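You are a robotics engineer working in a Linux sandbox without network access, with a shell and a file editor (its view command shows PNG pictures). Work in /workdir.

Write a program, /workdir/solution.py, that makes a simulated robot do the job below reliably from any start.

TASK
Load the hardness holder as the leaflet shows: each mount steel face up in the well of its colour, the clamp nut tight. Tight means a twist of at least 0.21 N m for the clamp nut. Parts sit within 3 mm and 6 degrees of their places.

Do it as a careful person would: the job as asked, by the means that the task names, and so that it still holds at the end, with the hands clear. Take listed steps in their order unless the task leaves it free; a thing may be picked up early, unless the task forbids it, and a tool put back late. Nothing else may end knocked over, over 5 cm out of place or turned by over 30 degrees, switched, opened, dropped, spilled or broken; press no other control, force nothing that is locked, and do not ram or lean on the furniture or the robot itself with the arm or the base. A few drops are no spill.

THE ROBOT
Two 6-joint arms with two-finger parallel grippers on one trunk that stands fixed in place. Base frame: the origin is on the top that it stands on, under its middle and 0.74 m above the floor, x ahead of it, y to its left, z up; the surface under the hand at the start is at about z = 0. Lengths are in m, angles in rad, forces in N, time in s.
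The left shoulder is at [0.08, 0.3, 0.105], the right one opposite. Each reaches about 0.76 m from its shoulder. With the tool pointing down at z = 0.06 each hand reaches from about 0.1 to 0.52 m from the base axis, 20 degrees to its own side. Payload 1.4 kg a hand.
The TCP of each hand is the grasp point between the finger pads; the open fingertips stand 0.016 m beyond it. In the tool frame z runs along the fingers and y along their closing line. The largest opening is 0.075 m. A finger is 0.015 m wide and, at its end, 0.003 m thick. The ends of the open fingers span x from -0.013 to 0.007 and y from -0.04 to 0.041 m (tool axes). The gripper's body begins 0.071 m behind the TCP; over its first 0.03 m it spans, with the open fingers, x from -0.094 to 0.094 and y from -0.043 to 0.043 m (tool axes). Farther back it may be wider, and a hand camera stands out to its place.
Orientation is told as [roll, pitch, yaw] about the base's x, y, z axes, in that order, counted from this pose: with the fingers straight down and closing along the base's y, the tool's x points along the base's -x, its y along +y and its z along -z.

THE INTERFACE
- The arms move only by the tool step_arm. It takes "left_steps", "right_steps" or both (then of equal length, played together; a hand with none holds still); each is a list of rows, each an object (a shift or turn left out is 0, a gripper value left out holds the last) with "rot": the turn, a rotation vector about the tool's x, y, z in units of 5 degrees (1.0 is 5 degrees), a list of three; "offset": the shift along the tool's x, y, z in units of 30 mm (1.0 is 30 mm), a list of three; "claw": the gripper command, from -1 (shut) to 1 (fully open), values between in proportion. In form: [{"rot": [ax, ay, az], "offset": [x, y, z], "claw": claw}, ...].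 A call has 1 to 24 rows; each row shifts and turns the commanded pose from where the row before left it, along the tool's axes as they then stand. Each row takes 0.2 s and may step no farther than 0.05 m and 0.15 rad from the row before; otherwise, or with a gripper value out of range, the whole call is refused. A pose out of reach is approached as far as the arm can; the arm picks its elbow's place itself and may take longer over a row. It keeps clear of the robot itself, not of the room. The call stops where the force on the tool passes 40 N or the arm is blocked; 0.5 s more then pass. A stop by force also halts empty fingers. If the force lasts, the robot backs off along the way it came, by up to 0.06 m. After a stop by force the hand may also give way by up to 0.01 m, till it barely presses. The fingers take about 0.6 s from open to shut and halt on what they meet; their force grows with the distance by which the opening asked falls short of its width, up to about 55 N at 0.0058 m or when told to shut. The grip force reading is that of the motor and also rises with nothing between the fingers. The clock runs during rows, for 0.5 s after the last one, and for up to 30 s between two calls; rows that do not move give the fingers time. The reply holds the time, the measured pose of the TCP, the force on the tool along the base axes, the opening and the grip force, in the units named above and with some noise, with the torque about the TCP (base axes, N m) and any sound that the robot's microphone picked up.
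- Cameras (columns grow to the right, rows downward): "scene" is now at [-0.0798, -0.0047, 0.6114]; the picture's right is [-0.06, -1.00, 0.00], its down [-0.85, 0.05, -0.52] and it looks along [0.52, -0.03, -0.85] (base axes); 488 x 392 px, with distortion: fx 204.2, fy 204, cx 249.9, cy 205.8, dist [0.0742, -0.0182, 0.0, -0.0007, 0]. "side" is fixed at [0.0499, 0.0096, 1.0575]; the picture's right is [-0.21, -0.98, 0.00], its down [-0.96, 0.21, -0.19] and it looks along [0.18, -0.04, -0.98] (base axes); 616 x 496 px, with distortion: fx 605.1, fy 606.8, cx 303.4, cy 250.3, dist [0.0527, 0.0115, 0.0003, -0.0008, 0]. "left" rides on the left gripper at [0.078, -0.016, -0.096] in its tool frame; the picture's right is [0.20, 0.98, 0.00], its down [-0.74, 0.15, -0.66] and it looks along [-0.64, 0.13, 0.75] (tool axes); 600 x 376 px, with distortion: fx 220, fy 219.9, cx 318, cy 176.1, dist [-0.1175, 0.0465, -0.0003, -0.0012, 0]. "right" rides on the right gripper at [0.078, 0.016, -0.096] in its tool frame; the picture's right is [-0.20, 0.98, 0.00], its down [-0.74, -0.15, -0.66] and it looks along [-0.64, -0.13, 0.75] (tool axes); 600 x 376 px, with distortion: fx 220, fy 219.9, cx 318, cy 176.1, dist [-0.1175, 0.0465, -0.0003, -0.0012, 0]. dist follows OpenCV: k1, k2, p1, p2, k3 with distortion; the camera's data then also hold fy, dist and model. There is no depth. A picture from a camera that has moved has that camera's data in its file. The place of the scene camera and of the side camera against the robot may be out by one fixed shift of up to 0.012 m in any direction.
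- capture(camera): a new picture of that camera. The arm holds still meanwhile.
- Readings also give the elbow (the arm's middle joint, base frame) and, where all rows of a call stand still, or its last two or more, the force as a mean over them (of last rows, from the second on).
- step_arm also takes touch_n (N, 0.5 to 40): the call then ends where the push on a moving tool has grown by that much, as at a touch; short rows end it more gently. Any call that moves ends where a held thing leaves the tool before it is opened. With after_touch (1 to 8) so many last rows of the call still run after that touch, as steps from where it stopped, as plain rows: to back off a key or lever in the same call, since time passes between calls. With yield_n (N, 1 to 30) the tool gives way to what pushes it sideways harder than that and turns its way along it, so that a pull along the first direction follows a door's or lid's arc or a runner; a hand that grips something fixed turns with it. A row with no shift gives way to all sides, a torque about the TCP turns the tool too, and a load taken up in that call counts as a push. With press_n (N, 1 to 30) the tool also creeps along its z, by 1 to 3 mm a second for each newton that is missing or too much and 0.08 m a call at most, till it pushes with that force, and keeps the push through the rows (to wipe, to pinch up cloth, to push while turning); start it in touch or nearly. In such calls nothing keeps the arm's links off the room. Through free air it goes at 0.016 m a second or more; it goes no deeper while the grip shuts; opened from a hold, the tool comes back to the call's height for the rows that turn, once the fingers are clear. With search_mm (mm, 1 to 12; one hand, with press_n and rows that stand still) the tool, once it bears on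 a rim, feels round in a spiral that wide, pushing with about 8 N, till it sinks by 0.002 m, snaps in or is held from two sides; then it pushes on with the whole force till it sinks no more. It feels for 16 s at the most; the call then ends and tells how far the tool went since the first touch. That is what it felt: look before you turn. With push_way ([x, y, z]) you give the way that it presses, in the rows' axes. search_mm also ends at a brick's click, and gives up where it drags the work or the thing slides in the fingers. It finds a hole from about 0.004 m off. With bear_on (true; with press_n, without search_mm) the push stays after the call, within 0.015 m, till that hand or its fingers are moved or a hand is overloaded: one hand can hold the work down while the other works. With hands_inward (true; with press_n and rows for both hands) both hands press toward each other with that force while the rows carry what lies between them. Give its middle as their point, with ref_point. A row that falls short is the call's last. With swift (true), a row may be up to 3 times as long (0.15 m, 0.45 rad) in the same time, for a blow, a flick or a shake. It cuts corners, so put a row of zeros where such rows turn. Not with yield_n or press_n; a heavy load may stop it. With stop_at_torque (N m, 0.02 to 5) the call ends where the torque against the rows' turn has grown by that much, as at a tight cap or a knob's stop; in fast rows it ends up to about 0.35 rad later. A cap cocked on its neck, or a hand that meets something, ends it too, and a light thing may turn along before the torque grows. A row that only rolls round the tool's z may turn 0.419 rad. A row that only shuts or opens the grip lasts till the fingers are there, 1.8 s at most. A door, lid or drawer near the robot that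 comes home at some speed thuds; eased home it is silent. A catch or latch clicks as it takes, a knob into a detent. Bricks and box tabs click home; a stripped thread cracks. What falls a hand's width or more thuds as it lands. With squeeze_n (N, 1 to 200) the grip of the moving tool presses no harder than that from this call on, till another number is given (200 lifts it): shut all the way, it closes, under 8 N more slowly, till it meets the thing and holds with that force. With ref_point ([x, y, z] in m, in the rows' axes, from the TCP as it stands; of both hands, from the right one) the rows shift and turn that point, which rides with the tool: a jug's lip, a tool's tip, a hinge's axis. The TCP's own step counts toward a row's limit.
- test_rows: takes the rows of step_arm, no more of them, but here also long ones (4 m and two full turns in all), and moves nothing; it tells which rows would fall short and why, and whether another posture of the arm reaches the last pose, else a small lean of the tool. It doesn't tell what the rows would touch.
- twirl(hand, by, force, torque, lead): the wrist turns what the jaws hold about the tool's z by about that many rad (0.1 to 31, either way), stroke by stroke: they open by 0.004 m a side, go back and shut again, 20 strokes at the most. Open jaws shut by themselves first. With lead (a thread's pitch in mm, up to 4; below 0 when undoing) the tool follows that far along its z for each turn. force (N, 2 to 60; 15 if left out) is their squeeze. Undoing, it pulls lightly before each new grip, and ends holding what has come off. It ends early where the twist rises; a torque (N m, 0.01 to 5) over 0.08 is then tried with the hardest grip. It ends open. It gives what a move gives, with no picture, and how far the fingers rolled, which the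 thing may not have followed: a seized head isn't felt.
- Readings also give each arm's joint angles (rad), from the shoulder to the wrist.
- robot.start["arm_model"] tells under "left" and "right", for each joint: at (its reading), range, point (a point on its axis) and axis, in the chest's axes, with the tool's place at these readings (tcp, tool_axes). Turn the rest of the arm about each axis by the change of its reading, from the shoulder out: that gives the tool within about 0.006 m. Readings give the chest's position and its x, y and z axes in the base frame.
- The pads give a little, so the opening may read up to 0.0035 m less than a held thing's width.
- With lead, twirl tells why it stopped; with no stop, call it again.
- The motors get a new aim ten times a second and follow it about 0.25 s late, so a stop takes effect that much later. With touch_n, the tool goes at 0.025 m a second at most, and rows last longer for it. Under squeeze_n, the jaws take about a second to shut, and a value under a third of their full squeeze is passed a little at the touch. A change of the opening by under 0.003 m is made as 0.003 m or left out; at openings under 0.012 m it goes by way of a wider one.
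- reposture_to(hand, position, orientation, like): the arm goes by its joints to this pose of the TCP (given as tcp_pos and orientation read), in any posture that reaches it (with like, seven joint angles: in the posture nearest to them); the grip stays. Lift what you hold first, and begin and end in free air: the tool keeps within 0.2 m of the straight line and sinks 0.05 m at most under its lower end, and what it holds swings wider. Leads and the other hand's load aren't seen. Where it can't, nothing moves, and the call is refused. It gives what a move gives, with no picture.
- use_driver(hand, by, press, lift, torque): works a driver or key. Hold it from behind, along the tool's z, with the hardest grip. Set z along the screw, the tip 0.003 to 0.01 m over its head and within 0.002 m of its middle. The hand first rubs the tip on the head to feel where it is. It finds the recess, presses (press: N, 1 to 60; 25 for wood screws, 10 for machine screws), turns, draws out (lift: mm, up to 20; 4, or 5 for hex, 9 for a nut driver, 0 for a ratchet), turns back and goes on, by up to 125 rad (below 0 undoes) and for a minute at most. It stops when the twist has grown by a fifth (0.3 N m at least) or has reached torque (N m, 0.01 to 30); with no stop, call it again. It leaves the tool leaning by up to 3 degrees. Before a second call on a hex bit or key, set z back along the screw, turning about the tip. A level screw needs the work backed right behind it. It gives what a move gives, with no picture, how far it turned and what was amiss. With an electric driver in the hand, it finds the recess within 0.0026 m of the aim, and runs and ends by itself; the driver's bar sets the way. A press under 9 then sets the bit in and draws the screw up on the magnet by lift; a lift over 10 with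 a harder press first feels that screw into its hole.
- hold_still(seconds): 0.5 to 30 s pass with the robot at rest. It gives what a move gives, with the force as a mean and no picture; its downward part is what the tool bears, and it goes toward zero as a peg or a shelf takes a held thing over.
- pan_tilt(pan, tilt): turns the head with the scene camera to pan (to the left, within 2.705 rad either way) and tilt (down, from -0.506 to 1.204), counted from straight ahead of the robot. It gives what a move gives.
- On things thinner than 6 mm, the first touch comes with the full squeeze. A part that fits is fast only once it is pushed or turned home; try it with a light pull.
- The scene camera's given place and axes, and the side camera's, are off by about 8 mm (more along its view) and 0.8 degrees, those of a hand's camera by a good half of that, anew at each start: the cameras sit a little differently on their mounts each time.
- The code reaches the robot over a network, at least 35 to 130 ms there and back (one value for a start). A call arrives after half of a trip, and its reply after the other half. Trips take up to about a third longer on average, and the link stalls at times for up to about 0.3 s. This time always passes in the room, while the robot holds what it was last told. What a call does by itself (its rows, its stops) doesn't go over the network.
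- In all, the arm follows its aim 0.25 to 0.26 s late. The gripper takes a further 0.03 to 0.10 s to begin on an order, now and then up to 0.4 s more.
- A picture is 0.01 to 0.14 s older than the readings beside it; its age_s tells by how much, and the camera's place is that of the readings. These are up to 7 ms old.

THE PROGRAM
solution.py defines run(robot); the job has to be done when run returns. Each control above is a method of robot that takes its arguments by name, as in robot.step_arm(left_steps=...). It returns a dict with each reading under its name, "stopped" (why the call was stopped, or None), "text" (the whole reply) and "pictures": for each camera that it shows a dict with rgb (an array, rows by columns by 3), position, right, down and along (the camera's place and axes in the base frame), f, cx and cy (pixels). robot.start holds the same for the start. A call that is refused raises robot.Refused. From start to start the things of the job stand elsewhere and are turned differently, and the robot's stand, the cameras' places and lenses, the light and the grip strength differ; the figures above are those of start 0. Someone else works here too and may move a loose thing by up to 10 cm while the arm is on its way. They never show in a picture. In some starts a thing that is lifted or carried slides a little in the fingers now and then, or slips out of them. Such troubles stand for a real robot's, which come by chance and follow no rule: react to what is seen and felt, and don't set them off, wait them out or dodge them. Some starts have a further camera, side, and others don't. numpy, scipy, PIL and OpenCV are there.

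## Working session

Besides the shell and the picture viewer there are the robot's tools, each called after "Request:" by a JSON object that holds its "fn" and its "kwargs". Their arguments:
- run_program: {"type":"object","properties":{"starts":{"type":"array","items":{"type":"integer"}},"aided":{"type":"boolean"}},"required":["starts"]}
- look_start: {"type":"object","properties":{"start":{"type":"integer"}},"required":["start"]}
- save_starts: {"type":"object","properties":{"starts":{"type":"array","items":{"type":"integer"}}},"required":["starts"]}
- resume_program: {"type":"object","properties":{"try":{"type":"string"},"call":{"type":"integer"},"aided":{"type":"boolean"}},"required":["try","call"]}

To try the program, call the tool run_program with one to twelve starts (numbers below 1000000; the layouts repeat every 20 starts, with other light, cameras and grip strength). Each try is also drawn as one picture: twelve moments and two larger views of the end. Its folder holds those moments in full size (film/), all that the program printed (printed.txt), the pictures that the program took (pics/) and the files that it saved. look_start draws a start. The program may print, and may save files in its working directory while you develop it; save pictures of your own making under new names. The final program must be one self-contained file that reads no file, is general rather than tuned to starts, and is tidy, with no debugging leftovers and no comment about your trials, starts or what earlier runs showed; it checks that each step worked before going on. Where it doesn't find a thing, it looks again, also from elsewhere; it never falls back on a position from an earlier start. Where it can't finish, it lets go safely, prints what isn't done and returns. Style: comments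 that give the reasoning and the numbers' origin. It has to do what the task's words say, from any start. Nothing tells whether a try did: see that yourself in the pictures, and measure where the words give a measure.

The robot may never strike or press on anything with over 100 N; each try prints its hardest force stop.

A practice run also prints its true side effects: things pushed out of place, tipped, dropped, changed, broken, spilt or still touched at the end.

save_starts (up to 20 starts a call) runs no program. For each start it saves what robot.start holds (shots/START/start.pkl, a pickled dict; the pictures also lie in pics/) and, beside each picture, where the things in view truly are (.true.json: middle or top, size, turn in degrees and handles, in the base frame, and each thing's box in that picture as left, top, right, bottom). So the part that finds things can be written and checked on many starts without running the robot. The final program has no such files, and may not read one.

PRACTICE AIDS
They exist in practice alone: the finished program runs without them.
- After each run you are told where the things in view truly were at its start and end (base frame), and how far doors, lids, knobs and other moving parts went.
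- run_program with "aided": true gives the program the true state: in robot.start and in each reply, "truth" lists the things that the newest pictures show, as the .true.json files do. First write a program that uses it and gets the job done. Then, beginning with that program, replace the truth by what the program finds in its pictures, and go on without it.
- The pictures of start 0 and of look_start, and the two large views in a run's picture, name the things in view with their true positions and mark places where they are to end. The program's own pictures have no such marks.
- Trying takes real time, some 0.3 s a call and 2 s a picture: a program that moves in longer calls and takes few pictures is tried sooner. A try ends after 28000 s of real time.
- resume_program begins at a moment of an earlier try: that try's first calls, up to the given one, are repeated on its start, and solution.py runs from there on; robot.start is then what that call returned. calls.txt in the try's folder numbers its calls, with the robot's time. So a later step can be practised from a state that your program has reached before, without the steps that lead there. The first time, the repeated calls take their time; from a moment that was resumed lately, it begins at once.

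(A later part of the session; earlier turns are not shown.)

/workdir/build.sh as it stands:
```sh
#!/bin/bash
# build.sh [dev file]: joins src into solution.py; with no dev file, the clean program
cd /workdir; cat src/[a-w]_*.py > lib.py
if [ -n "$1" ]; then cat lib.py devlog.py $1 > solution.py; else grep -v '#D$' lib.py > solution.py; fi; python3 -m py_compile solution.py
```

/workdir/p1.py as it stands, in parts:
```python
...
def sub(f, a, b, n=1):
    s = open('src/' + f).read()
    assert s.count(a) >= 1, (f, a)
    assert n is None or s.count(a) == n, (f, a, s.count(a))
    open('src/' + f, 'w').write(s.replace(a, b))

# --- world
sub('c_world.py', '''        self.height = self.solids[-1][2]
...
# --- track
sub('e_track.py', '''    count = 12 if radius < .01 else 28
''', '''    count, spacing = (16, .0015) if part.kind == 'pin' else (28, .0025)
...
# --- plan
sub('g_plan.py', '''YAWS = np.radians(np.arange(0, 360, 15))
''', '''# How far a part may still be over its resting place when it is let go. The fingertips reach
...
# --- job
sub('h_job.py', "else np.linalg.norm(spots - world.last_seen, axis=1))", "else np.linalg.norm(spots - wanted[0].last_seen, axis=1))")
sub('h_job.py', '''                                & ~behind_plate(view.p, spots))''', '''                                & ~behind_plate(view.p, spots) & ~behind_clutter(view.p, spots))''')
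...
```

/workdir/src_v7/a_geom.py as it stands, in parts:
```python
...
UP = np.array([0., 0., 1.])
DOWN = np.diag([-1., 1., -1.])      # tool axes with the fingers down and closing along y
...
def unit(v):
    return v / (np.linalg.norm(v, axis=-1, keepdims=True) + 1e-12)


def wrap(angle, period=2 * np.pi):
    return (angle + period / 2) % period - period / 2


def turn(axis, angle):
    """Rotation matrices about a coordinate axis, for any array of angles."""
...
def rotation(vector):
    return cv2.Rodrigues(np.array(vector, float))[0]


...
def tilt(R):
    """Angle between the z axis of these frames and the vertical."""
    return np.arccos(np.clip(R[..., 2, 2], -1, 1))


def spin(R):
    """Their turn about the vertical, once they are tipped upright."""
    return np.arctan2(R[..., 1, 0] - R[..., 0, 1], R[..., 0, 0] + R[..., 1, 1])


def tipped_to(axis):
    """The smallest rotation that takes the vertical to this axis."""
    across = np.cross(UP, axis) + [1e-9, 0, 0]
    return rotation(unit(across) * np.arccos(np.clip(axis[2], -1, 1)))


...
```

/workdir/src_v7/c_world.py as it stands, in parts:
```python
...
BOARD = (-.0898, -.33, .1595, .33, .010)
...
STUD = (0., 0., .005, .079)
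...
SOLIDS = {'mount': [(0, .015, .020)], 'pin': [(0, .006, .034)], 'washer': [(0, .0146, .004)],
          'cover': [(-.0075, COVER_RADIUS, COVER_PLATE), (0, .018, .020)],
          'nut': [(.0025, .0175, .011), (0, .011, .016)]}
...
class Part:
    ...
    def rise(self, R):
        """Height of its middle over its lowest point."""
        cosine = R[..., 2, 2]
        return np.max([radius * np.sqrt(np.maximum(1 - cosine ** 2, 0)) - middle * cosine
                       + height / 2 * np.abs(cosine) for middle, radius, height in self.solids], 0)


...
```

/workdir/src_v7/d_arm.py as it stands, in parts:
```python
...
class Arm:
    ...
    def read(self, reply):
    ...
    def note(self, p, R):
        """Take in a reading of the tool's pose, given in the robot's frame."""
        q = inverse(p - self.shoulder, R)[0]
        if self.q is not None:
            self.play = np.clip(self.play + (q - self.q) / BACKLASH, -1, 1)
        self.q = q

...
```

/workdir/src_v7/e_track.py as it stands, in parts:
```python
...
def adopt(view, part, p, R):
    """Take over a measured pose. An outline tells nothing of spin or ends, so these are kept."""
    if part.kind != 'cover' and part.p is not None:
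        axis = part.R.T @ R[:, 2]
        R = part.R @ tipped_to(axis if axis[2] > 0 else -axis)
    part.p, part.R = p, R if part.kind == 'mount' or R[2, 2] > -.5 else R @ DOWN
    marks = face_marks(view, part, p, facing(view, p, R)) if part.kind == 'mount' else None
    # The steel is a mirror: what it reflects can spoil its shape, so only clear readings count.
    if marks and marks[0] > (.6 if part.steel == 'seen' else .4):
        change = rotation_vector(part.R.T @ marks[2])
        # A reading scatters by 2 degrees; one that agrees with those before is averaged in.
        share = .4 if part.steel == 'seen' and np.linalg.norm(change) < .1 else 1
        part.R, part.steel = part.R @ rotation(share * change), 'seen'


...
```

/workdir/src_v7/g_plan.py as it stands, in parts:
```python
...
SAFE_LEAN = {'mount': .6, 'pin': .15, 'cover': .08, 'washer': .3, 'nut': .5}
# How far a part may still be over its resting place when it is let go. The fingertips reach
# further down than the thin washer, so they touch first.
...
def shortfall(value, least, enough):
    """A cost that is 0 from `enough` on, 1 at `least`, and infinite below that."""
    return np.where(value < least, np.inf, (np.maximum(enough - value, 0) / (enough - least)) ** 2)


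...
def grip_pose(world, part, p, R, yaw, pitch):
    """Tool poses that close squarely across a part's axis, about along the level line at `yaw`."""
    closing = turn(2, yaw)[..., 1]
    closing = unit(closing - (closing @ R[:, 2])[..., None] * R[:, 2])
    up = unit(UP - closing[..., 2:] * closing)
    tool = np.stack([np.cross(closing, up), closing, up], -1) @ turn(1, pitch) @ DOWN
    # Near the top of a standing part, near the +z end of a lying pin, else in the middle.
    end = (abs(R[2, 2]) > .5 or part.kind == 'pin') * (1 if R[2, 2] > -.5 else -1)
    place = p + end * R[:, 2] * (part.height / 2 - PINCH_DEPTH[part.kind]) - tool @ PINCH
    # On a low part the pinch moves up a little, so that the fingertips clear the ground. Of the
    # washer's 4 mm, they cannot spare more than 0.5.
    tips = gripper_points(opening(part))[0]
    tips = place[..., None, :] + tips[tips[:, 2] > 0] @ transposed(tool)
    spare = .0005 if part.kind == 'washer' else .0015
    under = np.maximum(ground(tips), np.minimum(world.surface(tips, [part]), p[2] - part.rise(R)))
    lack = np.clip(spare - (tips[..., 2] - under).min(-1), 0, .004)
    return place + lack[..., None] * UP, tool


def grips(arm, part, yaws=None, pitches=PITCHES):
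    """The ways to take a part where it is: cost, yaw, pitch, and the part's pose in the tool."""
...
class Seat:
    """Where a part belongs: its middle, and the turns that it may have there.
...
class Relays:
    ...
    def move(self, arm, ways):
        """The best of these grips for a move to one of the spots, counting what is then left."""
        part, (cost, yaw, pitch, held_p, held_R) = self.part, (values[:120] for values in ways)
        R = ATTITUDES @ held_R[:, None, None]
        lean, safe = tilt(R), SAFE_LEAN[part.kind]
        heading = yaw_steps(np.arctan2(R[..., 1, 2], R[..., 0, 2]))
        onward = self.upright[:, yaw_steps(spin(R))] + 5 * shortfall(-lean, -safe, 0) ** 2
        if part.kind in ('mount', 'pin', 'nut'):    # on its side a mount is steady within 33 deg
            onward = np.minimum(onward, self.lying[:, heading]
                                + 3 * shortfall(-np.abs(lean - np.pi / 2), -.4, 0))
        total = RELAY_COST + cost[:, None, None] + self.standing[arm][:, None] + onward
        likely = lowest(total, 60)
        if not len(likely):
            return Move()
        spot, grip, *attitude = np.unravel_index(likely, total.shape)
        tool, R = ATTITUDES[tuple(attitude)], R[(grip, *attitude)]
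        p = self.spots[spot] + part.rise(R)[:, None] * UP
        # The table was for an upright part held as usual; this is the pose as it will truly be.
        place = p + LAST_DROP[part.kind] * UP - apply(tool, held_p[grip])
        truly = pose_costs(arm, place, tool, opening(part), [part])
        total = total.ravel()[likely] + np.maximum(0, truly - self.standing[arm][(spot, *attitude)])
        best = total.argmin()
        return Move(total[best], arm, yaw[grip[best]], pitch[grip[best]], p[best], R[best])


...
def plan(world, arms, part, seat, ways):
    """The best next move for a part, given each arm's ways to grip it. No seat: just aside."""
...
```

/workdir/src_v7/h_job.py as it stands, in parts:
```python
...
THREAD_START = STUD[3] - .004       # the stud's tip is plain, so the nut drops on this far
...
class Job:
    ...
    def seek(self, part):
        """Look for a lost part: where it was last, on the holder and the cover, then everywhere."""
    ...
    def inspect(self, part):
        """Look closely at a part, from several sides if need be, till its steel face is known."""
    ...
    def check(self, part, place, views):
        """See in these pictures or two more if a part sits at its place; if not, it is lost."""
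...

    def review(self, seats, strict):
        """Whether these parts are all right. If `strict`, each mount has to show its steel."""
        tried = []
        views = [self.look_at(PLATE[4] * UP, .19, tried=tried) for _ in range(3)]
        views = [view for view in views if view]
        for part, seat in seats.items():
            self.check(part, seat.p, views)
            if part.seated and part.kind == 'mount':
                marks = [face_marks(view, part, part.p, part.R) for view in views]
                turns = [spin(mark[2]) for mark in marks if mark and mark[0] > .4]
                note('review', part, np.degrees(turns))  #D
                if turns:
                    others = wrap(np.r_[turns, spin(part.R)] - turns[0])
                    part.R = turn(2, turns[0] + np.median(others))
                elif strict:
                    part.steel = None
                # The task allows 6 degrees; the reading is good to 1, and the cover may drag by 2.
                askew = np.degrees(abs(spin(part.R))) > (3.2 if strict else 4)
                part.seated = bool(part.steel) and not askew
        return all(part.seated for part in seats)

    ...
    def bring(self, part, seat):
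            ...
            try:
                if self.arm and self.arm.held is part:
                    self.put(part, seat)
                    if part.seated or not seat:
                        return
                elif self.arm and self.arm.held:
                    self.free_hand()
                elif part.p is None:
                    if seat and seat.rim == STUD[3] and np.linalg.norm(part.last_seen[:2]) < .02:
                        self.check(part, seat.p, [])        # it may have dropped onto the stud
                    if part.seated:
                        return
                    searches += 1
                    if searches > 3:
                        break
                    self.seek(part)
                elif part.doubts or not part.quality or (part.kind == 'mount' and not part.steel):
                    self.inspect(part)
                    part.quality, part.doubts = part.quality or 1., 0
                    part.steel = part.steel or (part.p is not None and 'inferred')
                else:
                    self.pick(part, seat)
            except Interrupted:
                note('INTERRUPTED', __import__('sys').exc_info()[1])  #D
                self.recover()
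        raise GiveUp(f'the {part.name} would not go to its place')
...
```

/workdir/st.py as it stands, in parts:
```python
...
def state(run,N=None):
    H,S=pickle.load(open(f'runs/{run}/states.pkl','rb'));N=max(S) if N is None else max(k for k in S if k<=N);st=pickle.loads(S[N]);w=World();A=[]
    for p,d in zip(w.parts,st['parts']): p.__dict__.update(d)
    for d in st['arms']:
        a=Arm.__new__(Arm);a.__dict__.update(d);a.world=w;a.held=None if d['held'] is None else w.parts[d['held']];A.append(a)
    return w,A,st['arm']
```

```bash
cd /workdir && cat devlog.py; sed -n '235,300p;383,424p' src/d_arm.py; cat st.py; ls -la t5[3-7].py; head -20 t54.py
```

```text
# ---- dev logging ----
import pickle, time, traceback, contextlib
np.set_printoptions(precision=1, suppress=True, linewidth=250)
STOP_BEFORE_NUT = False
class Tap:
    def __init__(s, robot):
        s._r = robot; s.start = robot.start; s.Refused = robot.Refused; s.n = 0; s.log = [('start', robot.start)]; s.truth = robot.start.get('truth'); s.t0 = time.time(); s.clock = 0; s.pics = 0; s.notes = {}; s.states = {}
        s.H = next((np.array(t['centre']) * [1, 1, 0] for t in s.truth or [] if t['name'] == 'holder base'), None)
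    def __getattr__(s, name):
        f = getattr(s._r, name)
        def call(**k):
            if time.time() - s.t0 > 6000: raise RuntimeError('dev time limit')
            r = f(**k); s.n += 1; s.pics += name == 'capture'
            c = dict(r); s.truth = r.get('truth') or s.truth; s.clock = r.get('clock', s.clock)
            if r.get('pictures'): c['pictures'] = {a: {x: y for x, y in b.items() if x != 'rgb'} for a, b in r['pictures'].items()}
            s.log.append((name, s.n, k, c)); return r
        return call
    def save(s):
        pickle.dump(s.log, open('log.pkl', 'wb')); pickle.dump(s.notes, open('views.pkl', 'wb')); pickle.dump((s.H, s.states), open('states.pkl', 'wb')); print('calls', s.n, 'clock', s.clock, 'real %.0f' % (time.time() - s.t0))
NAMES = dict(mount='polished mount', pin='guide pin', cover='window cover', washer='clamp washer', nut='clamp nut')
def true_of(part):
    if not TAP.truth or part.p is None: return ''
    H = TAP.H
    c = [(np.array(t['centre']) - H, t) for t in TAP.truth if t['name'] == NAMES[part.kind]]
    if not c: return ''
    c, t = min(c, key=lambda c: np.linalg.norm(c[0] - part.p))
    return ' true(%d %d %d T%d y%d)' % (*np.round(c * 1e3), t['tilt'], wrap(t['yaw'] + 90, 360))
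def note(*items):
    out = []; arm = None
    for x in items:
        if isinstance(x, Part):
            out.append(x.name.split()[0] + (' ?' if x.p is None else ' (%.1f %.1f %.1f T%.0f y%.0f) q%.1f %s' % (*x.p * 1e3, np.degrees(tilt(x.R)), np.degrees(spin(x.R)), x.quality, x.steel or '')) + true_of(x))
        elif isinstance(x, Arm):
            arm = x; out.append('fix %.2f/%d' % (x.view.fit.support, x.view.fit.used))
            if x.held and hasattr(x, 'last_fit'): out.append('sup %.2f grip %s %s gap %.1f F %s' % (x.last_fit.support, x.grip[0] * 1e3, x.grip[1][:2, 2] * 57.3, x.gap * 1e3, x.force))
        elif isinstance(x, Move):
            out.append('none' if x.arm is None else '%s cost %.1f yaw %.0f pitch %.0f %s %s T%.0f' % (x.arm.hand, x.cost, np.degrees(x.yaw), np.degrees(x.pitch), 'FINAL' if x.final else 'relay', x.p * 1e3, np.degrees(tilt(x.R))))
        elif isinstance(x, tuple): out.append('err %s' % ((arm.pose()[0] - x[0]) @ x[1] * 1e3))
        else: out.append(str(x))
    print(TAP.n, *out)
_look = Arm.look
def look(self):
    self.view = v = _look(self)
    TAP.notes[TAP.n] = dict(n=TAP.n, hand=self.hand, p=v.p, R=v.R, trusted=v.trusted, gap=self.gap, tool=self.pose(), cam=(self.camera_place, self.camera_axes), held=self.held and self.held.name, parts={p.name: (p.p, p.R, p.seated) for p in self.world.parts})
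    return v
Arm.look = look
_run = run
def run(robot):
    global TAP
    TAP = Tap(robot); err = None
    with open('out.txt', 'w', buffering=1) as f, contextlib.redirect_stdout(f):
        try: _run(TAP)
        except Exception: err = traceback.format_exc(); print(err)
    if err: print(err[-400:])
    print(''.join(l for l in open('out.txt') if 'Not done' in l or 'Stopped' in l or 'is loaded' in l), end='')
    TAP.save()


def state_of(job):
    def clean(a): return {k: v for k, v in a.__dict__.items() if k not in ('robot', 'world', 'view', 'last_fit', 'reply', 'held')}
    w = job.world
    return dict(parts=[dict(p.__dict__, failed=[]) for p in w.parts], world={k: w.__dict__[k] for k in ('mirages',)},
        arms=[dict(clean(a), held=w.parts.index(a.held) if a.held else None) for a in job.arms], arm=job.arms.index(job.arm) if job.arm else None)
STATE = None
_set_up, _search, _note = Job.set_up, Job.search, note
def set_up(job):
    global JOB
    JOB = job
    if not STATE: return _set_up(job)
    import base64, zlib
    st = pickle.loads(zlib.decompress(base64.b64decode(STATE))); w = job.world
    TAP.n = st['n']; TAP.H = st['H']
    for p, d in zip(w.parts, st['parts']): p.__dict__.update({k: v for k, v in d.items() if k not in ('solids', 'radius', 'height')})
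    w.__dict__.update(st['world'])
    for d in st['arms']:
        a = Arm.__new__(Arm); a.__dict__.update(d); a.robot, a.world, a.reply = job.robot, w, job.robot.start; a.held = None if d['held'] is None else w.parts[d['held']]; job.arms.append(a)
    job.arm = None if st['arm'] is None else job.arms[st['arm']]
def search(job, wanted, whole=False):
    if not (whole and STATE): _search(job, wanted, whole)
def note(*items):
    _note(*items)
    if items[0] in ('SEATED', 'put', 'STATE', '  set down'): TAP.states[TAP.n] = pickle.dumps(state_of(JOB))
Job.set_up, Job.search = set_up, search
            place_camera(z)
            return (view.project(pattern) - pixels).ravel() / 2     # good to about 2 px

        z = np.zeros(len(self.errors))
        for _ in range(5):
            now = miss(z)
            J = np.stack([(miss(z + 1e-3 * e) - now) * 1e3 for e in np.eye(len(z))], 1)
            z = z - np.linalg.solve(J.T @ J + np.eye(len(z)), J.T @ now + z)
        return z

    def carry_along(self):
        if self.held:
            p, R = self.pose()
            self.held.p, self.held.R = p + R @ self.grip[0], R @ self.grip[1]

    # -- moving --

    def rows_to(self, aim, stride):
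        """Rows that take the commanded pose to this posture, straight in the joints."""
        for count in itertools.count(1):
            rows = as_rows(*chain(np.linspace(self.aim, aim, count + 1))[:2])
            if all(.03 * np.linalg.norm(row['offset']) < stride
                   and np.radians(5) * np.linalg.norm(row['rot']) < .145 for row in rows):
                self.aim = aim
                return rows

    def send(self, rows, gap=None, **options):
        if gap is not None:
            rows = [dict(row, claw=float(np.clip(2 * gap / WIDEST - 1, -1, 1))) for row in rows]
        for first in range(0, len(rows), 24):
            reply = self.robot.step_arm(**{self.hand + '_steps': rows[first:first + 24]}, **options)
            self.read(reply)
            self.carry_along()
            if self.held and self.gap < 2 * self.held.radius - .008:
                self.held.forget()
                self.held, self.aim, self.in_step = None, self.q, False
                raise Interrupted('a part has slipped out of the fingers')
            if reply['stopped'] or 'out of reach' in reply['text']:
                self.aim, self.in_step = self.q, False
                if not reply['stopped']:
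                    self.barred.append(self.q)
                raise Interrupted(reply['stopped'] or 'out of reach')

    def follow(self, postures, stride=.035, gap=None, free=True, rest=2):
        """Go through these postures, leading each joint by what friction will hold it back.

        `stride` is the longest row, which sets the speed. In `free` air the lags are learnt anew.
        """
        rows, q, lead = [], self.q, self.aim - self.q
        travelled = np.zeros(6)
        for posture in postures:
            step = posture - q
            moving = np.abs(step) > .0012
            new_lead = np.where(moving, np.where(step > 0, self.lag[0], self.lag[1]), lead)
            # Wind the joints up first, so that they all set off together.
            if np.abs(new_lead - lead).max() > .01:
                rows += self.rows_to(q + lead + .9 * (new_lead - lead), .045)
            q, lead = np.where(moving, posture, q), new_lead
            travelled = np.where(moving, step + travelled * (travelled * step > 0), travelled)
            rows += self.rows_to(q + lead, stride)
        self.send(rows + [{}] * rest, gap)
        if free:
            for j in np.flatnonzero(np.abs(travelled) > .003):
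                way = int(travelled[j] < 0)
                seen = np.clip(self.aim[j] - self.q[j] - JOINT_LAG[way, j], -.02, .02)
                self.lag[way, j] += .6 * (JOINT_LAG[way, j] + seen - self.lag[way, j])
        self.in_step = True

    def load(self):
        """Points on the rim of the held part, in the tool's frame."""
        if not self.held:
            return None
        rims = [circle([0, 0, z - height / 2], radius, 8 if radius < .02 else 24)
                for z, radius, height in self.held.solids]
        return moved(np.vstack(rims), *self.grip)[:, :3]

    def travel(self, *descent, gap=None, beyond=()):
        """Go up, across at the lowest height that is clear, and down through the given postures.

        The robot has to allow the postures `beyond` as well, which are to follow.
        """
        p, R = self.pose(np.array([self.q, descent[0]]))
        load, wide = self.load(), max(self.gap, gap or 0)
        hand = np.vstack([*gripper_points(wide)] + ([load] if self.held else []))
        bottom = (p[:, None] + hand @ transposed(R))[..., 2].min(1)
        ways = []
        # 55 mm passes over a standing pin even where nobody knew of one. Swinging out by way of a
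        # wider circle keeps the turning hand off the arm's own foot.
        for out, level in itertools.product((0, .06, .12), (.055, .075, .095, .12, .15, .18)):
            lifted = p + np.maximum(level - bottom, 0)[:, None] * UP
            start, end = self.solve(lifted, R)[0]
            wider = self.solve(lifted + out * unit((p - self.foot) * [1, 1, 0]), R)[0]
            way = np.clip([start, *wider[:2 * (out > 0)], end], JOINT_LOW, JOINT_HIGH)
            samples = np.vstack([np.linspace(a, b, 14) for a, b in zip(way, way[1:])])
            room, clutter = self.clearances(samples, wide, [self.held], load)
            clear = np.min([*room, *np.add(clutter, .02), self.own_clearance(samples)], 0)
            # The ends are given, so their want of room counts only by its share of the way.
            cramped = np.maximum(.025 - clear, 0)
            ways.append((cramped.max() + cramped.mean() + .03 * level + .03 * out, way))
            if not cramped.any():
                break
        for _, way in sorted(ways, key=lambda entry: entry[0])[:6]:
            if self.allows([*way, *descent, *beyond]):
                return self.follow([*way, *descent], stride=.03 if self.held else .045, gap=gap)
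        self.barred.append([*descent, *beyond][-1])
        raise Interrupted('the robot would meet itself')


import pickle
from lib import *
np.set_printoptions(precision=2,suppress=True,linewidth=200)
def state(run,N=None):
    H,S=pickle.load(open(f'runs/{run}/states.pkl','rb'));N=max(S) if N is None else max(k for k in S if k<=N);st=pickle.loads(S[N]);w=World();A=[]
    for p,d in zip(w.parts,st['parts']): p.__dict__.update(d)
    for d in st['arms']:
        a=Arm.__new__(Arm);a.__dict__.update(d);a.world=w;a.held=None if d['held'] is None else w.parts[d['held']];A.append(a)
    return w,A,st['arm']
-rw-r--r-- 1 agent agent  625 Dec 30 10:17 t53.py
-rw-r--r-- 1 agent agent  710 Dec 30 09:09 t54.py
-rw-r--r-- 1 agent agent 2140 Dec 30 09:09 t55.py
-rw-r--r-- 1 agent agent 1572 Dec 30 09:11 t56.py
-rw-r--r-- 1 agent agent 1572 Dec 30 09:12 t57.py
import glob,cv2,json,numpy as np,os
import lib as S
np.set_printoptions(precision=2,suppress=True,linewidth=200)
for n in (35,266,269,274,278,300,304,345,491,493,495,497):
    f=glob.glob('runs/023_start152/pics/%03d_left.png'%n)[0];d=json.load(open(f[:-3]+'json'));d['rgb']=np.ascontiguousarray(cv2.imread(f)[...,::-1]);v=S.View(d)
    u=tuple(map(float,v.project(np.array([.264,.339,.016]))));p=cv2.getRectSubPix(v.image,(70,70),u);h=cv2.cvtColor(p,cv2.COLOR_RGB2HSV)
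    m=(h[...,1]>.65)&(h[...,2]>130)&(h[...,0]<70);t=(h[...,1]>.3)&(h[...,1]<.6)&(h[...,0]<40)
    print(n,'yellow hue',np.percentile(h[m][:,0],[10,50,90]),'has %.2f'%S.has_colour(p,'yellow')[m].mean(),'table hue %.0f'%np.median(h[t][:,0]))
```

```bash
cd /workdir && export OMP_NUM_THREADS=1 OPENBLAS_NUM_THREADS=1 && cat > p22.py <<'E'
exec(open('p1.py').read().split('# --- world')[0])
sub('e_track.py','''    if part.kind != 'cover' and part.p is not None:
        axis = part.R.T @ R[:, 2]
        R = part.R @ tipped_to(axis if axis[2] > 0 else -axis)
    part.p, part.R = p, R if part.kind == 'mount' or R[2, 2] > -.5 else R @ DOWN
''','''    measured, hub_up = R[:, 2], part.kind == 'nut' and part.p is not None and part.R[2, 2] < -.5
    if part.kind != 'cover' and part.p is not None:
        axis = part.R.T @ measured
        R = part.R @ tipped_to(axis if axis[2] > 0 else -axis)
    part.R = R if part.kind == 'mount' or hub_up or R[2, 2] > -.5 else R @ DOWN
    # The outline is that of the widest cylinder, which need not be in the part's middle.
    part.p = p + part.solids[0][0] * (measured - part.R[:, 2])
''')
sub('g_plan.py','''    # Near the top of a standing part, near the +z end of a lying pin, else in the middle.
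    end = (abs(R[2, 2]) > .5 or part.kind == 'pin') * (1 if R[2, 2] > -.5 else -1)
''','''    # Near the top of a standing part, near the +z end of a lying pin, else in the middle. The nut
    # is always taken by its disc.
    end = 1 if R[2, 2] > .5 or part.kind in ('pin', 'nut') else -int(R[2, 2] < -.5)
''')
sub('g_plan.py','''        if part.kind in ('mount', 'pin', 'nut'):    # on its side a mount is steady within 33 deg
            onward = np.minimum(onward, self.lying[:, heading]
                                + 3 * shortfall(-np.abs(lean - np.pi / 2), -.4, 0))
''','''        if part.kind in SAFE_SLANT:
            onward = np.minimum(onward, self.lying[:, heading] + 3 * shortfall(
                -np.abs(lean - np.pi / 2), -SAFE_SLANT[part.kind], 0))
''')
sub('g_plan.py','''# How far a part may still be over''','''# The same for laying it on its side: a mount is steady within 33 degrees, the nut within 14.
SAFE_SLANT = {'mount': .4, 'pin': .4, 'nut': .2}
# How far a part may still be over''')
sub('h_job.py','''                    if seat and seat.rim == STUD[3] and np.linalg.norm(part.last_seen[:2]) < .02:
                        self.check(part, seat.p, [])        # it may have dropped onto the stud
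                    if part.seated:
                        return
                    searches += 1
                    if searches > 3:
                        break
                    self.seek(part)
''','''                    if seat and seat.rim == STUD[3] and np.linalg.norm(part.last_seen[:2]) < .02:
                        self.check_stud(part, seat)
                    if part.seated:
                        return
                    if part.p is None:
                        searches += 1
                        if searches > 3:
                            break
                        self.seek(part)
''')
sub('h_job.py','''    def review(self, seats, strict):''','''    def check_stud(self, part, seat):
        """See if a part that was lost over the stud has dropped onto it."""
        self.check(part, seat.p, [])
        if part.kind == 'nut' and not part.seated:
            # Hub up, the nut does not take the thread but slides down to the washer. Its disc is
            # then 5 mm lower than an upright nut's can get.
            home = (self.world.washer.p[2] + (self.world.washer.height + part.height) / 2) * UP
            self.check(part, home - 2 * part.solids[0][0] * UP, [])
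            if part.seated:
                part.p, part.R, part.seated = home, DOWN, False
                part.cross_sighted, part.quality = True, 1.
                note('HUB UP', part)  #D

    def review(self, seats, strict):''')
E
python3 p22.py && ./build.sh empty.py && cat > t58.py <<'E'
from st import *
import glob,os,time
seen=set()
for d in sorted(glob.glob('runs/0[12][0-9]_start*'),reverse=True):
    run=d[5:];s=int(run.split('start')[1])
    if s%20 in seen or not os.path.exists(d+'/states.pkl'): continue
    try: w,A,_=state(run)
    except Exception as e: continue
    if not w.washer.seated: continue
    seen.add(s%20)
    for p in w.parts: p.solids=SOLIDS[p.kind]
    for a in A: a.held=None
    n=w.nut;n.p,n.R,n.seated,n.failed,n.ill_held=np.array([0,0,.074]),DOWN,False,[],False
    seat=Seat(n,(0,0),THREAD_START,STUD[3]);out=[]
    for k in range(4):
        m=plan(w,A,n,seat,{a:grips(a,n) for a in A})
        if m.arm is None: out.append('NONE');break
        out.append('%s c%.1f y%.0f p%.0f->T%.0f (%d,%d)'%(m.arm.hand[0],m.cost,np.degrees(wrap(m.yaw)),np.degrees(m.pitch),np.degrees(tilt(m.R)),*(m.p[:2]*1e3)))
        if m.final: break
        n.R=turn(2,spin(m.R)) if tilt(m.R)<1 else rotation(np.cross(m.R[:,2],unit(m.R[:,2]*[1,1,0])))@m.R
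        n.p=np.r_[m.p[:2],BOARD[4]+n.rise(n.R)]
    print(run,s%20,' | '.join(out),flush=True)
E
python3 t58.py
```

```text
022_start137 17 r c20.1 y-60 p48->T92 (-55,159) | l c7.9 y-135 p-24->T0 (0,0)
022_start129 9 l c20.2 y60 p48->T92 (-55,-139) | r c6.8 y135 p-32->T0 (0,0)
022_start127 7 l c20.2 y60 p48->T92 (-19,220) | r c6.7 y60 p-32->T0 (0,0)
022_start121 1 r c20.2 y-75 p48->T92 (-55,190) | l c6.4 y-135 p-40->T0 (0,0)
022_start120 0 l c20.2 y45 p48->T92 (-55,190) | r c6.2 y45 p-40->T0 (0,0)
021_start118 18 l c20.2 y45 p48->T92 (-55,190) | r c6.2 y45 p-40->T0 (0,0)
021_start115 15 r c20.2 y-60 p48->T92 (-55,190) | l c7.7 y45 p32->T18 (-55,130) | l c0.2 y30 p-8->T0 (0,0)
021_start113 13 l c20.1 y60 p48->T92 (-55,-199) | r c7.8 y-45 p32->T18 (85,-169) | r c0.4 y-30 p8->T0 (0,0)
021_start110 10 r c20.1 y165 p48->T92 (-55,159) | l c7.9 y-135 p-24->T0 (0,0)
020_start99 19 l c20.2 y-180 p48->T92 (-19,220) | r c6.7 y60 p-32->T0 (0,0)
020_start96 16 r c20.1 y-75 p48->T92 (-55,190) | l c7.7 y-135 p-24->T0 (0,0)
020_start94 14 l c20.1 y60 p48->T92 (-55,-169) | r c7.9 y-45 p32->T18 (-55,-139) | r c0.4 y0 p-8->T0 (0,0)
020_start92 12 r c20.2 y-45 p48->T92 (-19,-139) | r c7.7 y-30 p32->T18 (85,-169) | r c0.2 y-75 p-8->T0 (0,0)
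020_start91 11 l c20.2 y60 p48->T92 (-55,-199) | r c7.7 y-45 p32->T18 (-19,130) | l c0.3 y-45 p-8->T0 (0,0)
020_start85 5 l c20.2 y-180 p48->T92 (-55,190) | r c6.2 y45 p-40->T0 (0,0)
020_start83 3 l c20.4 y60 p48->T92 (-19,220) | r c6.7 y60 p-32->T0 (0,0)
019_start68 8 l c20.2 y-180 p48->T92 (-19,220) | r c6.7 y60 p-32->T0 (0,0)
019_start66 6 l c20.2 y45 p48->T92 (-19,159) | l c7.5 y30 p32->T18 (-19,159) | r c0.1 y165 p0->T0 (0,0)
019_start62 2 l c20.3 y60 p48->T92 (-55,-139) | r c7.7 y-45 p32->T18 (50,-199) | r c0.2 y-60 p-8->T0 (0,0)
018_start44 4 r c20.2 y165 p48->T92 (-55,130) | l c7.7 y30 p32->T18 (15,190) | l c0.2 y-105 p-8->T0 (0,0)
```

```bash
cd /workdir && cat > flip.py <<'E'


# ---- dev: practise the hub-up case by having the program turn the nut over first ----
_screw = Job.screw_down
def screw_down(job, nut, home):
    if nut.p is None: job.seek(nut)
    job.inspect(nut)
    if nut.p is not None and nut.R[2, 2] > .99:
        nut.p = nut.p + .005 * UP; nut.R = nut.R @ DOWN; nut.cross_sighted = True; nut.quality = 1.; nut.doubts = 0
        note('PRETEND', nut)
    return _screw(job, nut, home)
Job.screw_down = screw_down
E
./build.sh flip.py
```

```text
(no output)
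```

Request:
{"fn": "run_program", "kwargs": {"starts": [180,182,185,187,193,197], "aided": true}}

```text
start 180: the program ran to its end; ended at 1124 s after 708 calls; force stops 0; side effects: none; picture: runs/025_start180/film.png
truly, at the start (base frame, m): polished mount middle [0.421, -0.131, 0.02], turned 106.0 degrees; polished mount middle [0.219, -0.259, 0.02], turned 145.0 degrees; polished mount middle [0.157, -0.147, 0.01], turned -159.0 degrees; polished mount middle [0.202, -0.32, 0.02], turned 124.0 degrees; polished mount middle [0.286, 0.025, 0.02], turned 101.0 degrees; polished mount middle [0.197, 0.249, 0.01], turned 99.0 degrees; guide pin middle [0.321, 0.213, 0.027], turned 22.0 degrees; guide pin middle [0.178, -0.067, 0.017], turned -10.0 degrees; window cover middle [0.355, -0.305, 0.02], turned -90.0 degrees; clamp washer middle [0.23, 0.165, 0.02], turned -90.0 degrees; clamp nut middle [0.333, 0.169, 0.018], turned -64.0 degrees; blue t-shirt middle [0.312, 0.372, 0.043], its own corners (two of the hem, then the upper outer ends) [[0.32, 0.278, 0.003], [0.294, 0.382, 0.002], [0.442, 0.292, 0.012], [0.253, 0.303, 0.001]], the middle of its top edge [0.344, 0.482, 0.005], 12% lying open; grey kit board middle [0.315, -0.1, 0.011], turned -90.0 degrees; holder base middle [0.28, -0.1, 0.045], turned -90.0 degrees; hardness holder leaflet middle [0.571, -0.051, 0.133], turned -90.0 degrees; yellow duster middle [0.267, -0.589, 0.018], its own corners [[0.304, -0.517, 0.001], [0.345, -0.631, 0.001], [0.293, -0.664, 0.016], [0.185, -0.599, 0.001]], 23% lying open
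truly, at the end (base frame, m): polished mount middle [0.279, -0.154, 0.032], turned -90.0 degrees; polished mount middle [0.326, -0.127, 0.032], turned -91.0 degrees; polished mount middle [0.326, -0.073, 0.032], turned -90.0 degrees; polished mount middle [0.279, -0.046, 0.032], turned -91.0 degrees; polished mount middle [0.233, -0.073, 0.032], turned -88.0 degrees; polished mount middle [0.233, -0.127, 0.032], turned -90.0 degrees; guide pin middle [0.214, -0.1, 0.039], turned -144.0 degrees; guide pin middle [0.346, -0.1, 0.039], turned -85.0 degrees; window cover middle [0.28, -0.1, 0.052], turned -90.0 degrees; clamp washer middle [0.279, -0.1, 0.064], turned -163.0 degrees; clamp nut middle [0.28, -0.1, 0.074], turned -6.0 degrees; blue t-shirt middle [0.312, 0.372, 0.043], its own corners (two of the hem, then the upper outer ends) [[0.32, 0.278, 0.003], [0.294, 0.382, 0.002], [0.442, 0.292, 0.012], [0.253, 0.303, 0.001]], the middle of its top edge [0.344, 0.482, 0.005], 12% lying open; yellow duster middle [0.267, -0.589, 0.018], its own corners [[0.304, -0.517, 0.001], [0.345, -0.631, 0.001], [0.293, -0.664, 0.016], [0.185, -0.599, 0.001]], 23% lying open; holder base middle [0.28, -0.1, 0.045], turned -90.0 degrees; grey kit board middle [0.315, -0.1, 0.011], turned -90.0 degrees
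The holder is loaded and tight.
calls 708 clock 1123.4 real 2091

start 182: the program ran to its end; ended at 925 s after 596 calls; force stops 0; side effects: none; picture: runs/025_start182/film.png
truly, at the start (base frame, m): polished mount middle [0.401, -0.037, 0.02], turned 89.0 degrees; polished mount middle [0.235, -0.229, 0.02], turned -86.0 degrees; polished mount middle [0.162, 0.213, 0.015], turned -86.0 degrees; polished mount middle [0.246, -0.379, 0.02], turned -100.0 degrees; polished mount middle [0.408, -0.177, 0.02], turned 153.0 degrees; polished mount middle [0.214, 0.053, 0.02], turned 70.0 degrees; guide pin middle [0.231, 0.114, 0.027], turned 30.0 degrees; guide pin middle [0.306, 0.243, 0.017], turned 84.0 degrees; window cover middle [0.355, -0.305, 0.02], turned -90.0 degrees; clamp washer middle [0.23, 0.165, 0.02], turned -90.0 degrees; clamp nut middle [0.421, 0.125, 0.018], turned -168.0 degrees; blue t-shirt middle [0.312, 0.372, 0.044], its own corners (two of the hem, then the upper outer ends) [[0.32, 0.278, 0.003], [0.294, 0.382, 0.002], [0.441, 0.291, 0.012], [0.253, 0.303, 0.001]], the middle of its top edge [0.344, 0.482, 0.005], 12% lying open; hardness holder leaflet middle [0.573, -0.144, 0.133], turned -86.0 degrees; grey kit board middle [0.315, -0.1, 0.011], turned -90.0 degrees; holder base middle [0.28, -0.1, 0.045], turned -90.0 degrees; yellow duster middle [0.267, -0.589, 0.018], its own corners [[0.304, -0.517, 0.001], [0.345, -0.631, 0.001], [0.293, -0.664, 0.016], [0.185, -0.599, 0.001]], 23% lying open
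truly, at the end (base frame, m): polished mount middle [0.28, -0.155, 0.032], turned -90.0 degrees; polished mount middle [0.327, -0.127, 0.032], turned -90.0 degrees; polished mount middle [0.327, -0.073, 0.032], turned -90.0 degrees; polished mount middle [0.28, -0.047, 0.032], turned -90.0 degrees; polished mount middle [0.233, -0.074, 0.032], turned -89.0 degrees; polished mount middle [0.233, -0.128, 0.032], turned -89.0 degrees; guide pin middle [0.346, -0.1, 0.039], turned -164.0 degrees; guide pin middle [0.214, -0.1, 0.039], turned -81.0 degrees; window cover middle [0.281, -0.1, 0.052], turned -90.0 degrees; clamp washer middle [0.281, -0.1, 0.064], turned 87.0 degrees; clamp nut middle [0.28, -0.1, 0.074], turned -133.0 degrees; blue t-shirt middle [0.312, 0.372, 0.043], its own corners (two of the hem, then the upper outer ends) [[0.32, 0.278, 0.003], [0.294, 0.382, 0.002], [0.442, 0.292, 0.012], [0.253, 0.303, 0.001]], the middle of its top edge [0.344, 0.482, 0.005], 12% lying open; yellow duster middle [0.267, -0.589, 0.018], its own corners [[0.304, -0.517, 0.001], [0.345, -0.631, 0.001], [0.293, -0.664, 0.016], [0.185, -0.599, 0.001]], 23% lying open; holder base middle [0.28, -0.1, 0.045], turned -90.0 degrees; grey kit board middle [0.315, -0.1, 0.011], turned -90.0 degrees; hardness holder leaflet middle [0.573, -0.144, 0.133], turned -86.0 degrees
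The holder is loaded and tight.
calls 596 clock 924.9 real 1917

start 185: the program ran to its end; ended at 1651 s after 1013 calls; force stops 0; side effects: none; picture: runs/025_start185/film.png
truly, at the start (base frame, m): polished mount middle [0.282, 0.224, 0.02], turned 28.0 degrees; polished mount middle [0.174, -0.377, 0.01], turned 147.0 degrees; polished mount middle [0.231, 0.113, 0.02], turned 95.0 degrees; polished mount middle [0.404, -0.109, 0.02], turned 78.0 degrees; polished mount middle [0.178, 0.22, 0.015], turned -100.0 degrees; polished mount middle [0.359, 0.242, 0.015], turned -16.0 degrees; guide pin middle [0.233, 0.204, 0.027], turned 49.0 degrees; guide pin middle [0.283, 0.054, 0.027], turned 13.0 degrees; window cover middle [0.355, -0.305, 0.02], turned -90.0 degrees; clamp washer middle [0.23, 0.165, 0.02], turned -90.0 degrees; clamp nut middle [0.329, 0.04, 0.018], turned -94.0 degrees; blue t-shirt middle [0.312, 0.372, 0.044], its own corners (two of the hem, then the upper outer ends) [[0.32, 0.278, 0.003], [0.294, 0.382, 0.002], [0.441, 0.291, 0.012], [0.253, 0.303, 0.001]], the middle of its top edge [0.344, 0.482, 0.005], 12% lying open; hardness holder leaflet middle [0.571, -0.149, 0.133], turned -92.0 degrees; grey kit board middle [0.315, -0.1, 0.011], turned -90.0 degrees; holder base middle [0.28, -0.1, 0.045], turned -90.0 degrees; yellow duster middle [0.267, -0.589, 0.018], its own corners [[0.304, -0.517, 0.001], [0.345, -0.631, 0.001], [0.293, -0.664, 0.016], [0.185, -0.599, 0.001]], 23% lying open
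truly, at the end (base frame, m): polished mount middle [0.28, -0.154, 0.032], turned -88.0 degrees; polished mount middle [0.327, -0.126, 0.032], turned -90.0 degrees; polished mount middle [0.326, -0.073, 0.032], turned -91.0 degrees; polished mount middle [0.28, -0.045, 0.032], turned -91.0 degrees; polished mount middle [0.234, -0.073, 0.032], turned -91.0 degrees; polished mount middle [0.233, -0.127, 0.032], turned -91.0 degrees; guide pin middle [0.214, -0.1, 0.039], turned -26.0 degrees; guide pin middle [0.346, -0.1, 0.039], turned 13.0 degrees; window cover middle [0.153, 0.015, 0.026], turned -35.0 degrees; clamp washer middle [0.058, 0.017, 0.002], turned -115.0 degrees; clamp nut middle [0.28, -0.1, 0.038], turned -6.0 degrees; blue t-shirt middle [0.312, 0.372, 0.044], its own corners (two of the hem, then the upper outer ends) [[0.32, 0.278, 0.003], [0.294, 0.382, 0.002], [0.441, 0.291, 0.012], [0.253, 0.303, 0.001]], the middle of its top edge [0.344, 0.482, 0.005], 12% lying open; yellow duster middle [0.267, -0.589, 0.018], its own corners [[0.304, -0.517, 0.001], [0.345, -0.631, 0.001], [0.293, -0.664, 0.016], [0.185, -0.599, 0.001]], 23% lying open; holder base middle [0.28, -0.1, 0.045], turned -90.0 degrees; grey kit board middle [0.315, -0.1, 0.011], turned -90.0 degrees; hardness holder leaflet middle [0.571, -0.149, 0.133], turned -92.0 degrees
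Stopped: there is no way to take the clamp nut.
Not done: the clamp nut is not in its place; the clamp nut is not tight.
calls 1013 clock 1650.6 real 2266

start 187: the program ran to its end; ended at 994 s after 598 calls; force stops 0; side effects: none; picture: runs/025_start187/film.png
truly, at the start (base frame, m): polished mount middle [0.367, 0.191, 0.02], turned -41.0 degrees; polished mount middle [0.213, -0.229, 0.02], turned -28.0 degrees; polished mount middle [0.293, 0.243, 0.015], turned 32.0 degrees; polished mount middle [0.193, -0.342, 0.02], turned -13.0 degrees; polished mount middle [0.159, 0.207, 0.01], turned -62.0 degrees; polished mount middle [0.404, -0.16, 0.02], turned 155.0 degrees; guide pin middle [0.304, 0.096, 0.027], turned 117.0 degrees; guide pin middle [0.23, 0.063, 0.027], turned -117.0 degrees; window cover middle [0.348, -0.323, 0.02], turned -84.0 degrees; clamp washer middle [0.23, 0.165, 0.02], turned -90.0 degrees; clamp nut middle [0.161, -0.021, 0.008], turned -72.0 degrees; blue t-shirt middle [0.312, 0.372, 0.044], its own corners (two of the hem, then the upper outer ends) [[0.32, 0.278, 0.003], [0.294, 0.382, 0.002], [0.441, 0.291, 0.012], [0.253, 0.303, 0.001]], the middle of its top edge [0.344, 0.482, 0.005], 12% lying open; grey kit board middle [0.315, -0.1, 0.011], turned -90.0 degrees; holder base middle [0.28, -0.1, 0.045], turned -90.0 degrees; hardness holder leaflet middle [0.582, -0.058, 0.133], turned -92.0 degrees; yellow duster middle [0.267, -0.589, 0.018], its own corners [[0.304, -0.517, 0.001], [0.345, -0.631, 0.001], [0.293, -0.664, 0.016], [0.185, -0.599, 0.001]], 23% lying open
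truly, at the end (base frame, m): polished mount middle [0.28, -0.154, 0.032], turned -88.0 degrees; polished mount middle [0.326, -0.127, 0.032], turned -89.0 degrees; polished mount middle [0.326, -0.073, 0.032], turned -91.0 degrees; polished mount middle [0.28, -0.046, 0.032], turned -89.0 degrees; polished mount middle [0.234, -0.073, 0.032], turned -89.0 degrees; polished mount middle [0.233, -0.127, 0.032], turned -91.0 degrees; guide pin middle [0.346, -0.1, 0.039], turned -109.0 degrees; guide pin middle [0.214, -0.1, 0.039], turned -119.0 degrees; window cover middle [0.279, -0.1, 0.052], turned -89.0 degrees; clamp washer middle [0.28, -0.1, 0.064], turned 106.0 degrees; clamp nut middle [0.28, -0.1, 0.074], turned -147.0 degrees; blue t-shirt middle [0.312, 0.372, 0.043], its own corners (two of the hem, then the upper outer ends) [[0.32, 0.278, 0.003], [0.294, 0.382, 0.002], [0.441, 0.291, 0.012], [0.253, 0.303, 0.001]], the middle of its top edge [0.344, 0.482, 0.005], 12% lying open; yellow duster middle [0.267, -0.589, 0.018], its own corners [[0.304, -0.517, 0.001], [0.345, -0.631, 0.001], [0.293, -0.664, 0.016], [0.185, -0.599, 0.001]], 23% lying open; holder base middle [0.28, -0.1, 0.045], turned -90.0 degrees; grey kit board middle [0.315, -0.1, 0.011], turned -90.0 degrees
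The holder is loaded and tight.
calls 598 clock 994.2 real 1971

start 193: the program ran to its end; ended at 1120 s after 729 calls; force stops 0; side effects: none; picture: runs/025_start193/film.png
truly, at the start (base frame, m): polished mount middle [0.169, 0.09, 0.01], turned -15.0 degrees; polished mount middle [0.174, -0.265, 0.015], turned 46.0 degrees; polished mount middle [0.42, 0.257, 0.02], turned -138.0 degrees; polished mount middle [0.25, -0.118, 0.02], turned 62.0 degrees; polished mount middle [0.415, 0.159, 0.02], turned -7.0 degrees; polished mount middle [0.202, 0.327, 0.02], turned -68.0 degrees; guide pin middle [0.295, 0.173, 0.027], turned 72.0 degrees; guide pin middle [0.342, 0.311, 0.027], turned 85.0 degrees; window cover middle [0.351, -0.242, 0.02], turned -172.0 degrees; clamp washer middle [0.23, 0.265, 0.02], turned -90.0 degrees; clamp nut middle [0.317, 0.249, 0.018], turned 61.0 degrees; blue t-shirt middle [0.312, 0.472, 0.044], its own corners (two of the hem, then the upper outer ends) [[0.32, 0.378, 0.003], [0.294, 0.482, 0.002], [0.441, 0.391, 0.012], [0.253, 0.403, 0.001]], the middle of its top edge [0.344, 0.582, 0.005], 12% lying open; yellow duster middle [0.267, -0.489, 0.018], its own corners [[0.304, -0.417, 0.001], [0.345, -0.531, 0.001], [0.293, -0.564, 0.016], [0.185, -0.499, 0.001]], 23% lying open; grey kit board middle [0.315, 0.0, 0.011], turned -90.0 degrees; holder base middle [0.28, 0.0, 0.045], turned -90.0 degrees; hardness holder leaflet middle [0.588, 0.01, 0.133], turned -93.0 degrees
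truly, at the end (base frame, m): polished mount middle [0.28, -0.054, 0.032], turned -89.0 degrees; polished mount middle [0.327, -0.027, 0.032], turned -91.0 degrees; polished mount middle [0.327, 0.027, 0.032], turned -91.0 degrees; polished mount middle [0.28, 0.054, 0.032], turned -93.0 degrees; polished mount middle [0.234, 0.027, 0.032], turned -90.0 degrees; polished mount middle [0.234, -0.027, 0.032], turned -91.0 degrees; guide pin middle [0.214, 0.0, 0.039], turned 57.0 degrees; guide pin middle [0.346, 0.0, 0.039], turned 25.0 degrees; window cover middle [0.281, 0.0, 0.052], turned 90.0 degrees; clamp washer middle [0.281, 0.0, 0.064], turned 180.0 degrees; clamp nut middle [0.28, 0.0, 0.074], turned -159.0 degrees; blue t-shirt middle [0.312, 0.472, 0.044], its own corners (two of the hem, then the upper outer ends) [[0.32, 0.378, 0.003], [0.294, 0.482, 0.002], [0.441, 0.391, 0.012], [0.253, 0.403, 0.001]], the middle of its top edge [0.344, 0.582, 0.005], 12% lying open; yellow duster middle [0.267, -0.489, 0.018], its own corners [[0.304, -0.417, 0.001], [0.345, -0.531, 0.001], [0.293, -0.564, 0.016], [0.185, -0.499, 0.001]], 23% lying open
The holder is loaded and tight.
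calls 729 clock 1120.1 real 1879

start 197: the program ran to its end; ended at 1058 s after 680 calls; force stops 0; side effects: none; picture: runs/025_start197/film.png
truly, at the start (base frame, m): polished mount middle [0.408, 0.226, 0.02], turned 104.0 degrees; polished mount middle [0.168, -0.247, 0.01], turned -38.0 degrees; polished mount middle [0.285, 0.2, 0.02], turned 159.0 degrees; polished mount middle [0.16, 0.038, 0.01], turned -118.0 degrees; polished mount middle [0.405, 0.165, 0.02], turned -106.0 degrees; polished mount middle [0.173, 0.283, 0.01], turned -156.0 degrees; guide pin middle [0.234, 0.321, 0.027], turned -179.0 degrees; guide pin middle [0.218, 0.143, 0.027], turned 81.0 degrees; window cover middle [0.326, -0.283, 0.02], turned -128.0 degrees; clamp washer middle [0.23, 0.265, 0.02], turned -90.0 degrees; clamp nut middle [0.368, 0.321, 0.018], turned 27.0 degrees; blue t-shirt middle [0.312, 0.472, 0.044], its own corners (two of the hem, then the upper outer ends) [[0.32, 0.378, 0.003], [0.294, 0.482, 0.002], [0.441, 0.391, 0.012], [0.253, 0.403, 0.001]], the middle of its top edge [0.344, 0.582, 0.005], 12% lying open; yellow duster middle [0.267, -0.489, 0.018], its own corners [[0.304, -0.417, 0.001], [0.345, -0.531, 0.001], [0.293, -0.564, 0.016], [0.185, -0.499, 0.001]], 23% lying open; hardness holder leaflet middle [0.593, -0.048, 0.133], turned -90.0 degrees; grey kit board middle [0.315, 0.0, 0.011], turned -90.0 degrees; holder base middle [0.28, 0.0, 0.045], turned -90.0 degrees
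truly, at the end (base frame, m): polished mount middle [0.28, -0.054, 0.032], turned -90.0 degrees; polished mount middle [0.327, -0.026, 0.032], turned -90.0 degrees; polished mount middle [0.327, 0.027, 0.032], turned -90.0 degrees; polished mount middle [0.28, 0.054, 0.032], turned -92.0 degrees; polished mount middle [0.233, 0.027, 0.032], turned -90.0 degrees; polished mount middle [0.233, -0.027, 0.032], turned -88.0 degrees; guide pin middle [0.214, 0.0, 0.039], turned 29.0 degrees; guide pin middle [0.346, 0.0, 0.039], turned 110.0 degrees; window cover middle [0.279, 0.0, 0.052], turned -90.0 degrees; clamp washer middle [0.281, 0.0, 0.064], turned 60.0 degrees; clamp nut middle [0.28, 0.0, 0.074], turned -144.0 degrees; blue t-shirt middle [0.312, 0.472, 0.044], its own corners (two of the hem, then the upper outer ends) [[0.32, 0.378, 0.003], [0.294, 0.482, 0.002], [0.441, 0.391, 0.012], [0.253, 0.403, 0.001]], the middle of its top edge [0.344, 0.582, 0.005], 12% lying open; yellow duster middle [0.267, -0.489, 0.018], its own corners [[0.304, -0.417, 0.001], [0.345, -0.531, 0.001], [0.293, -0.564, 0.016], [0.185, -0.499, 0.001]], 23% lying open
The holder is loaded and tight.
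calls 680 clock 1058.1 real 2011
```

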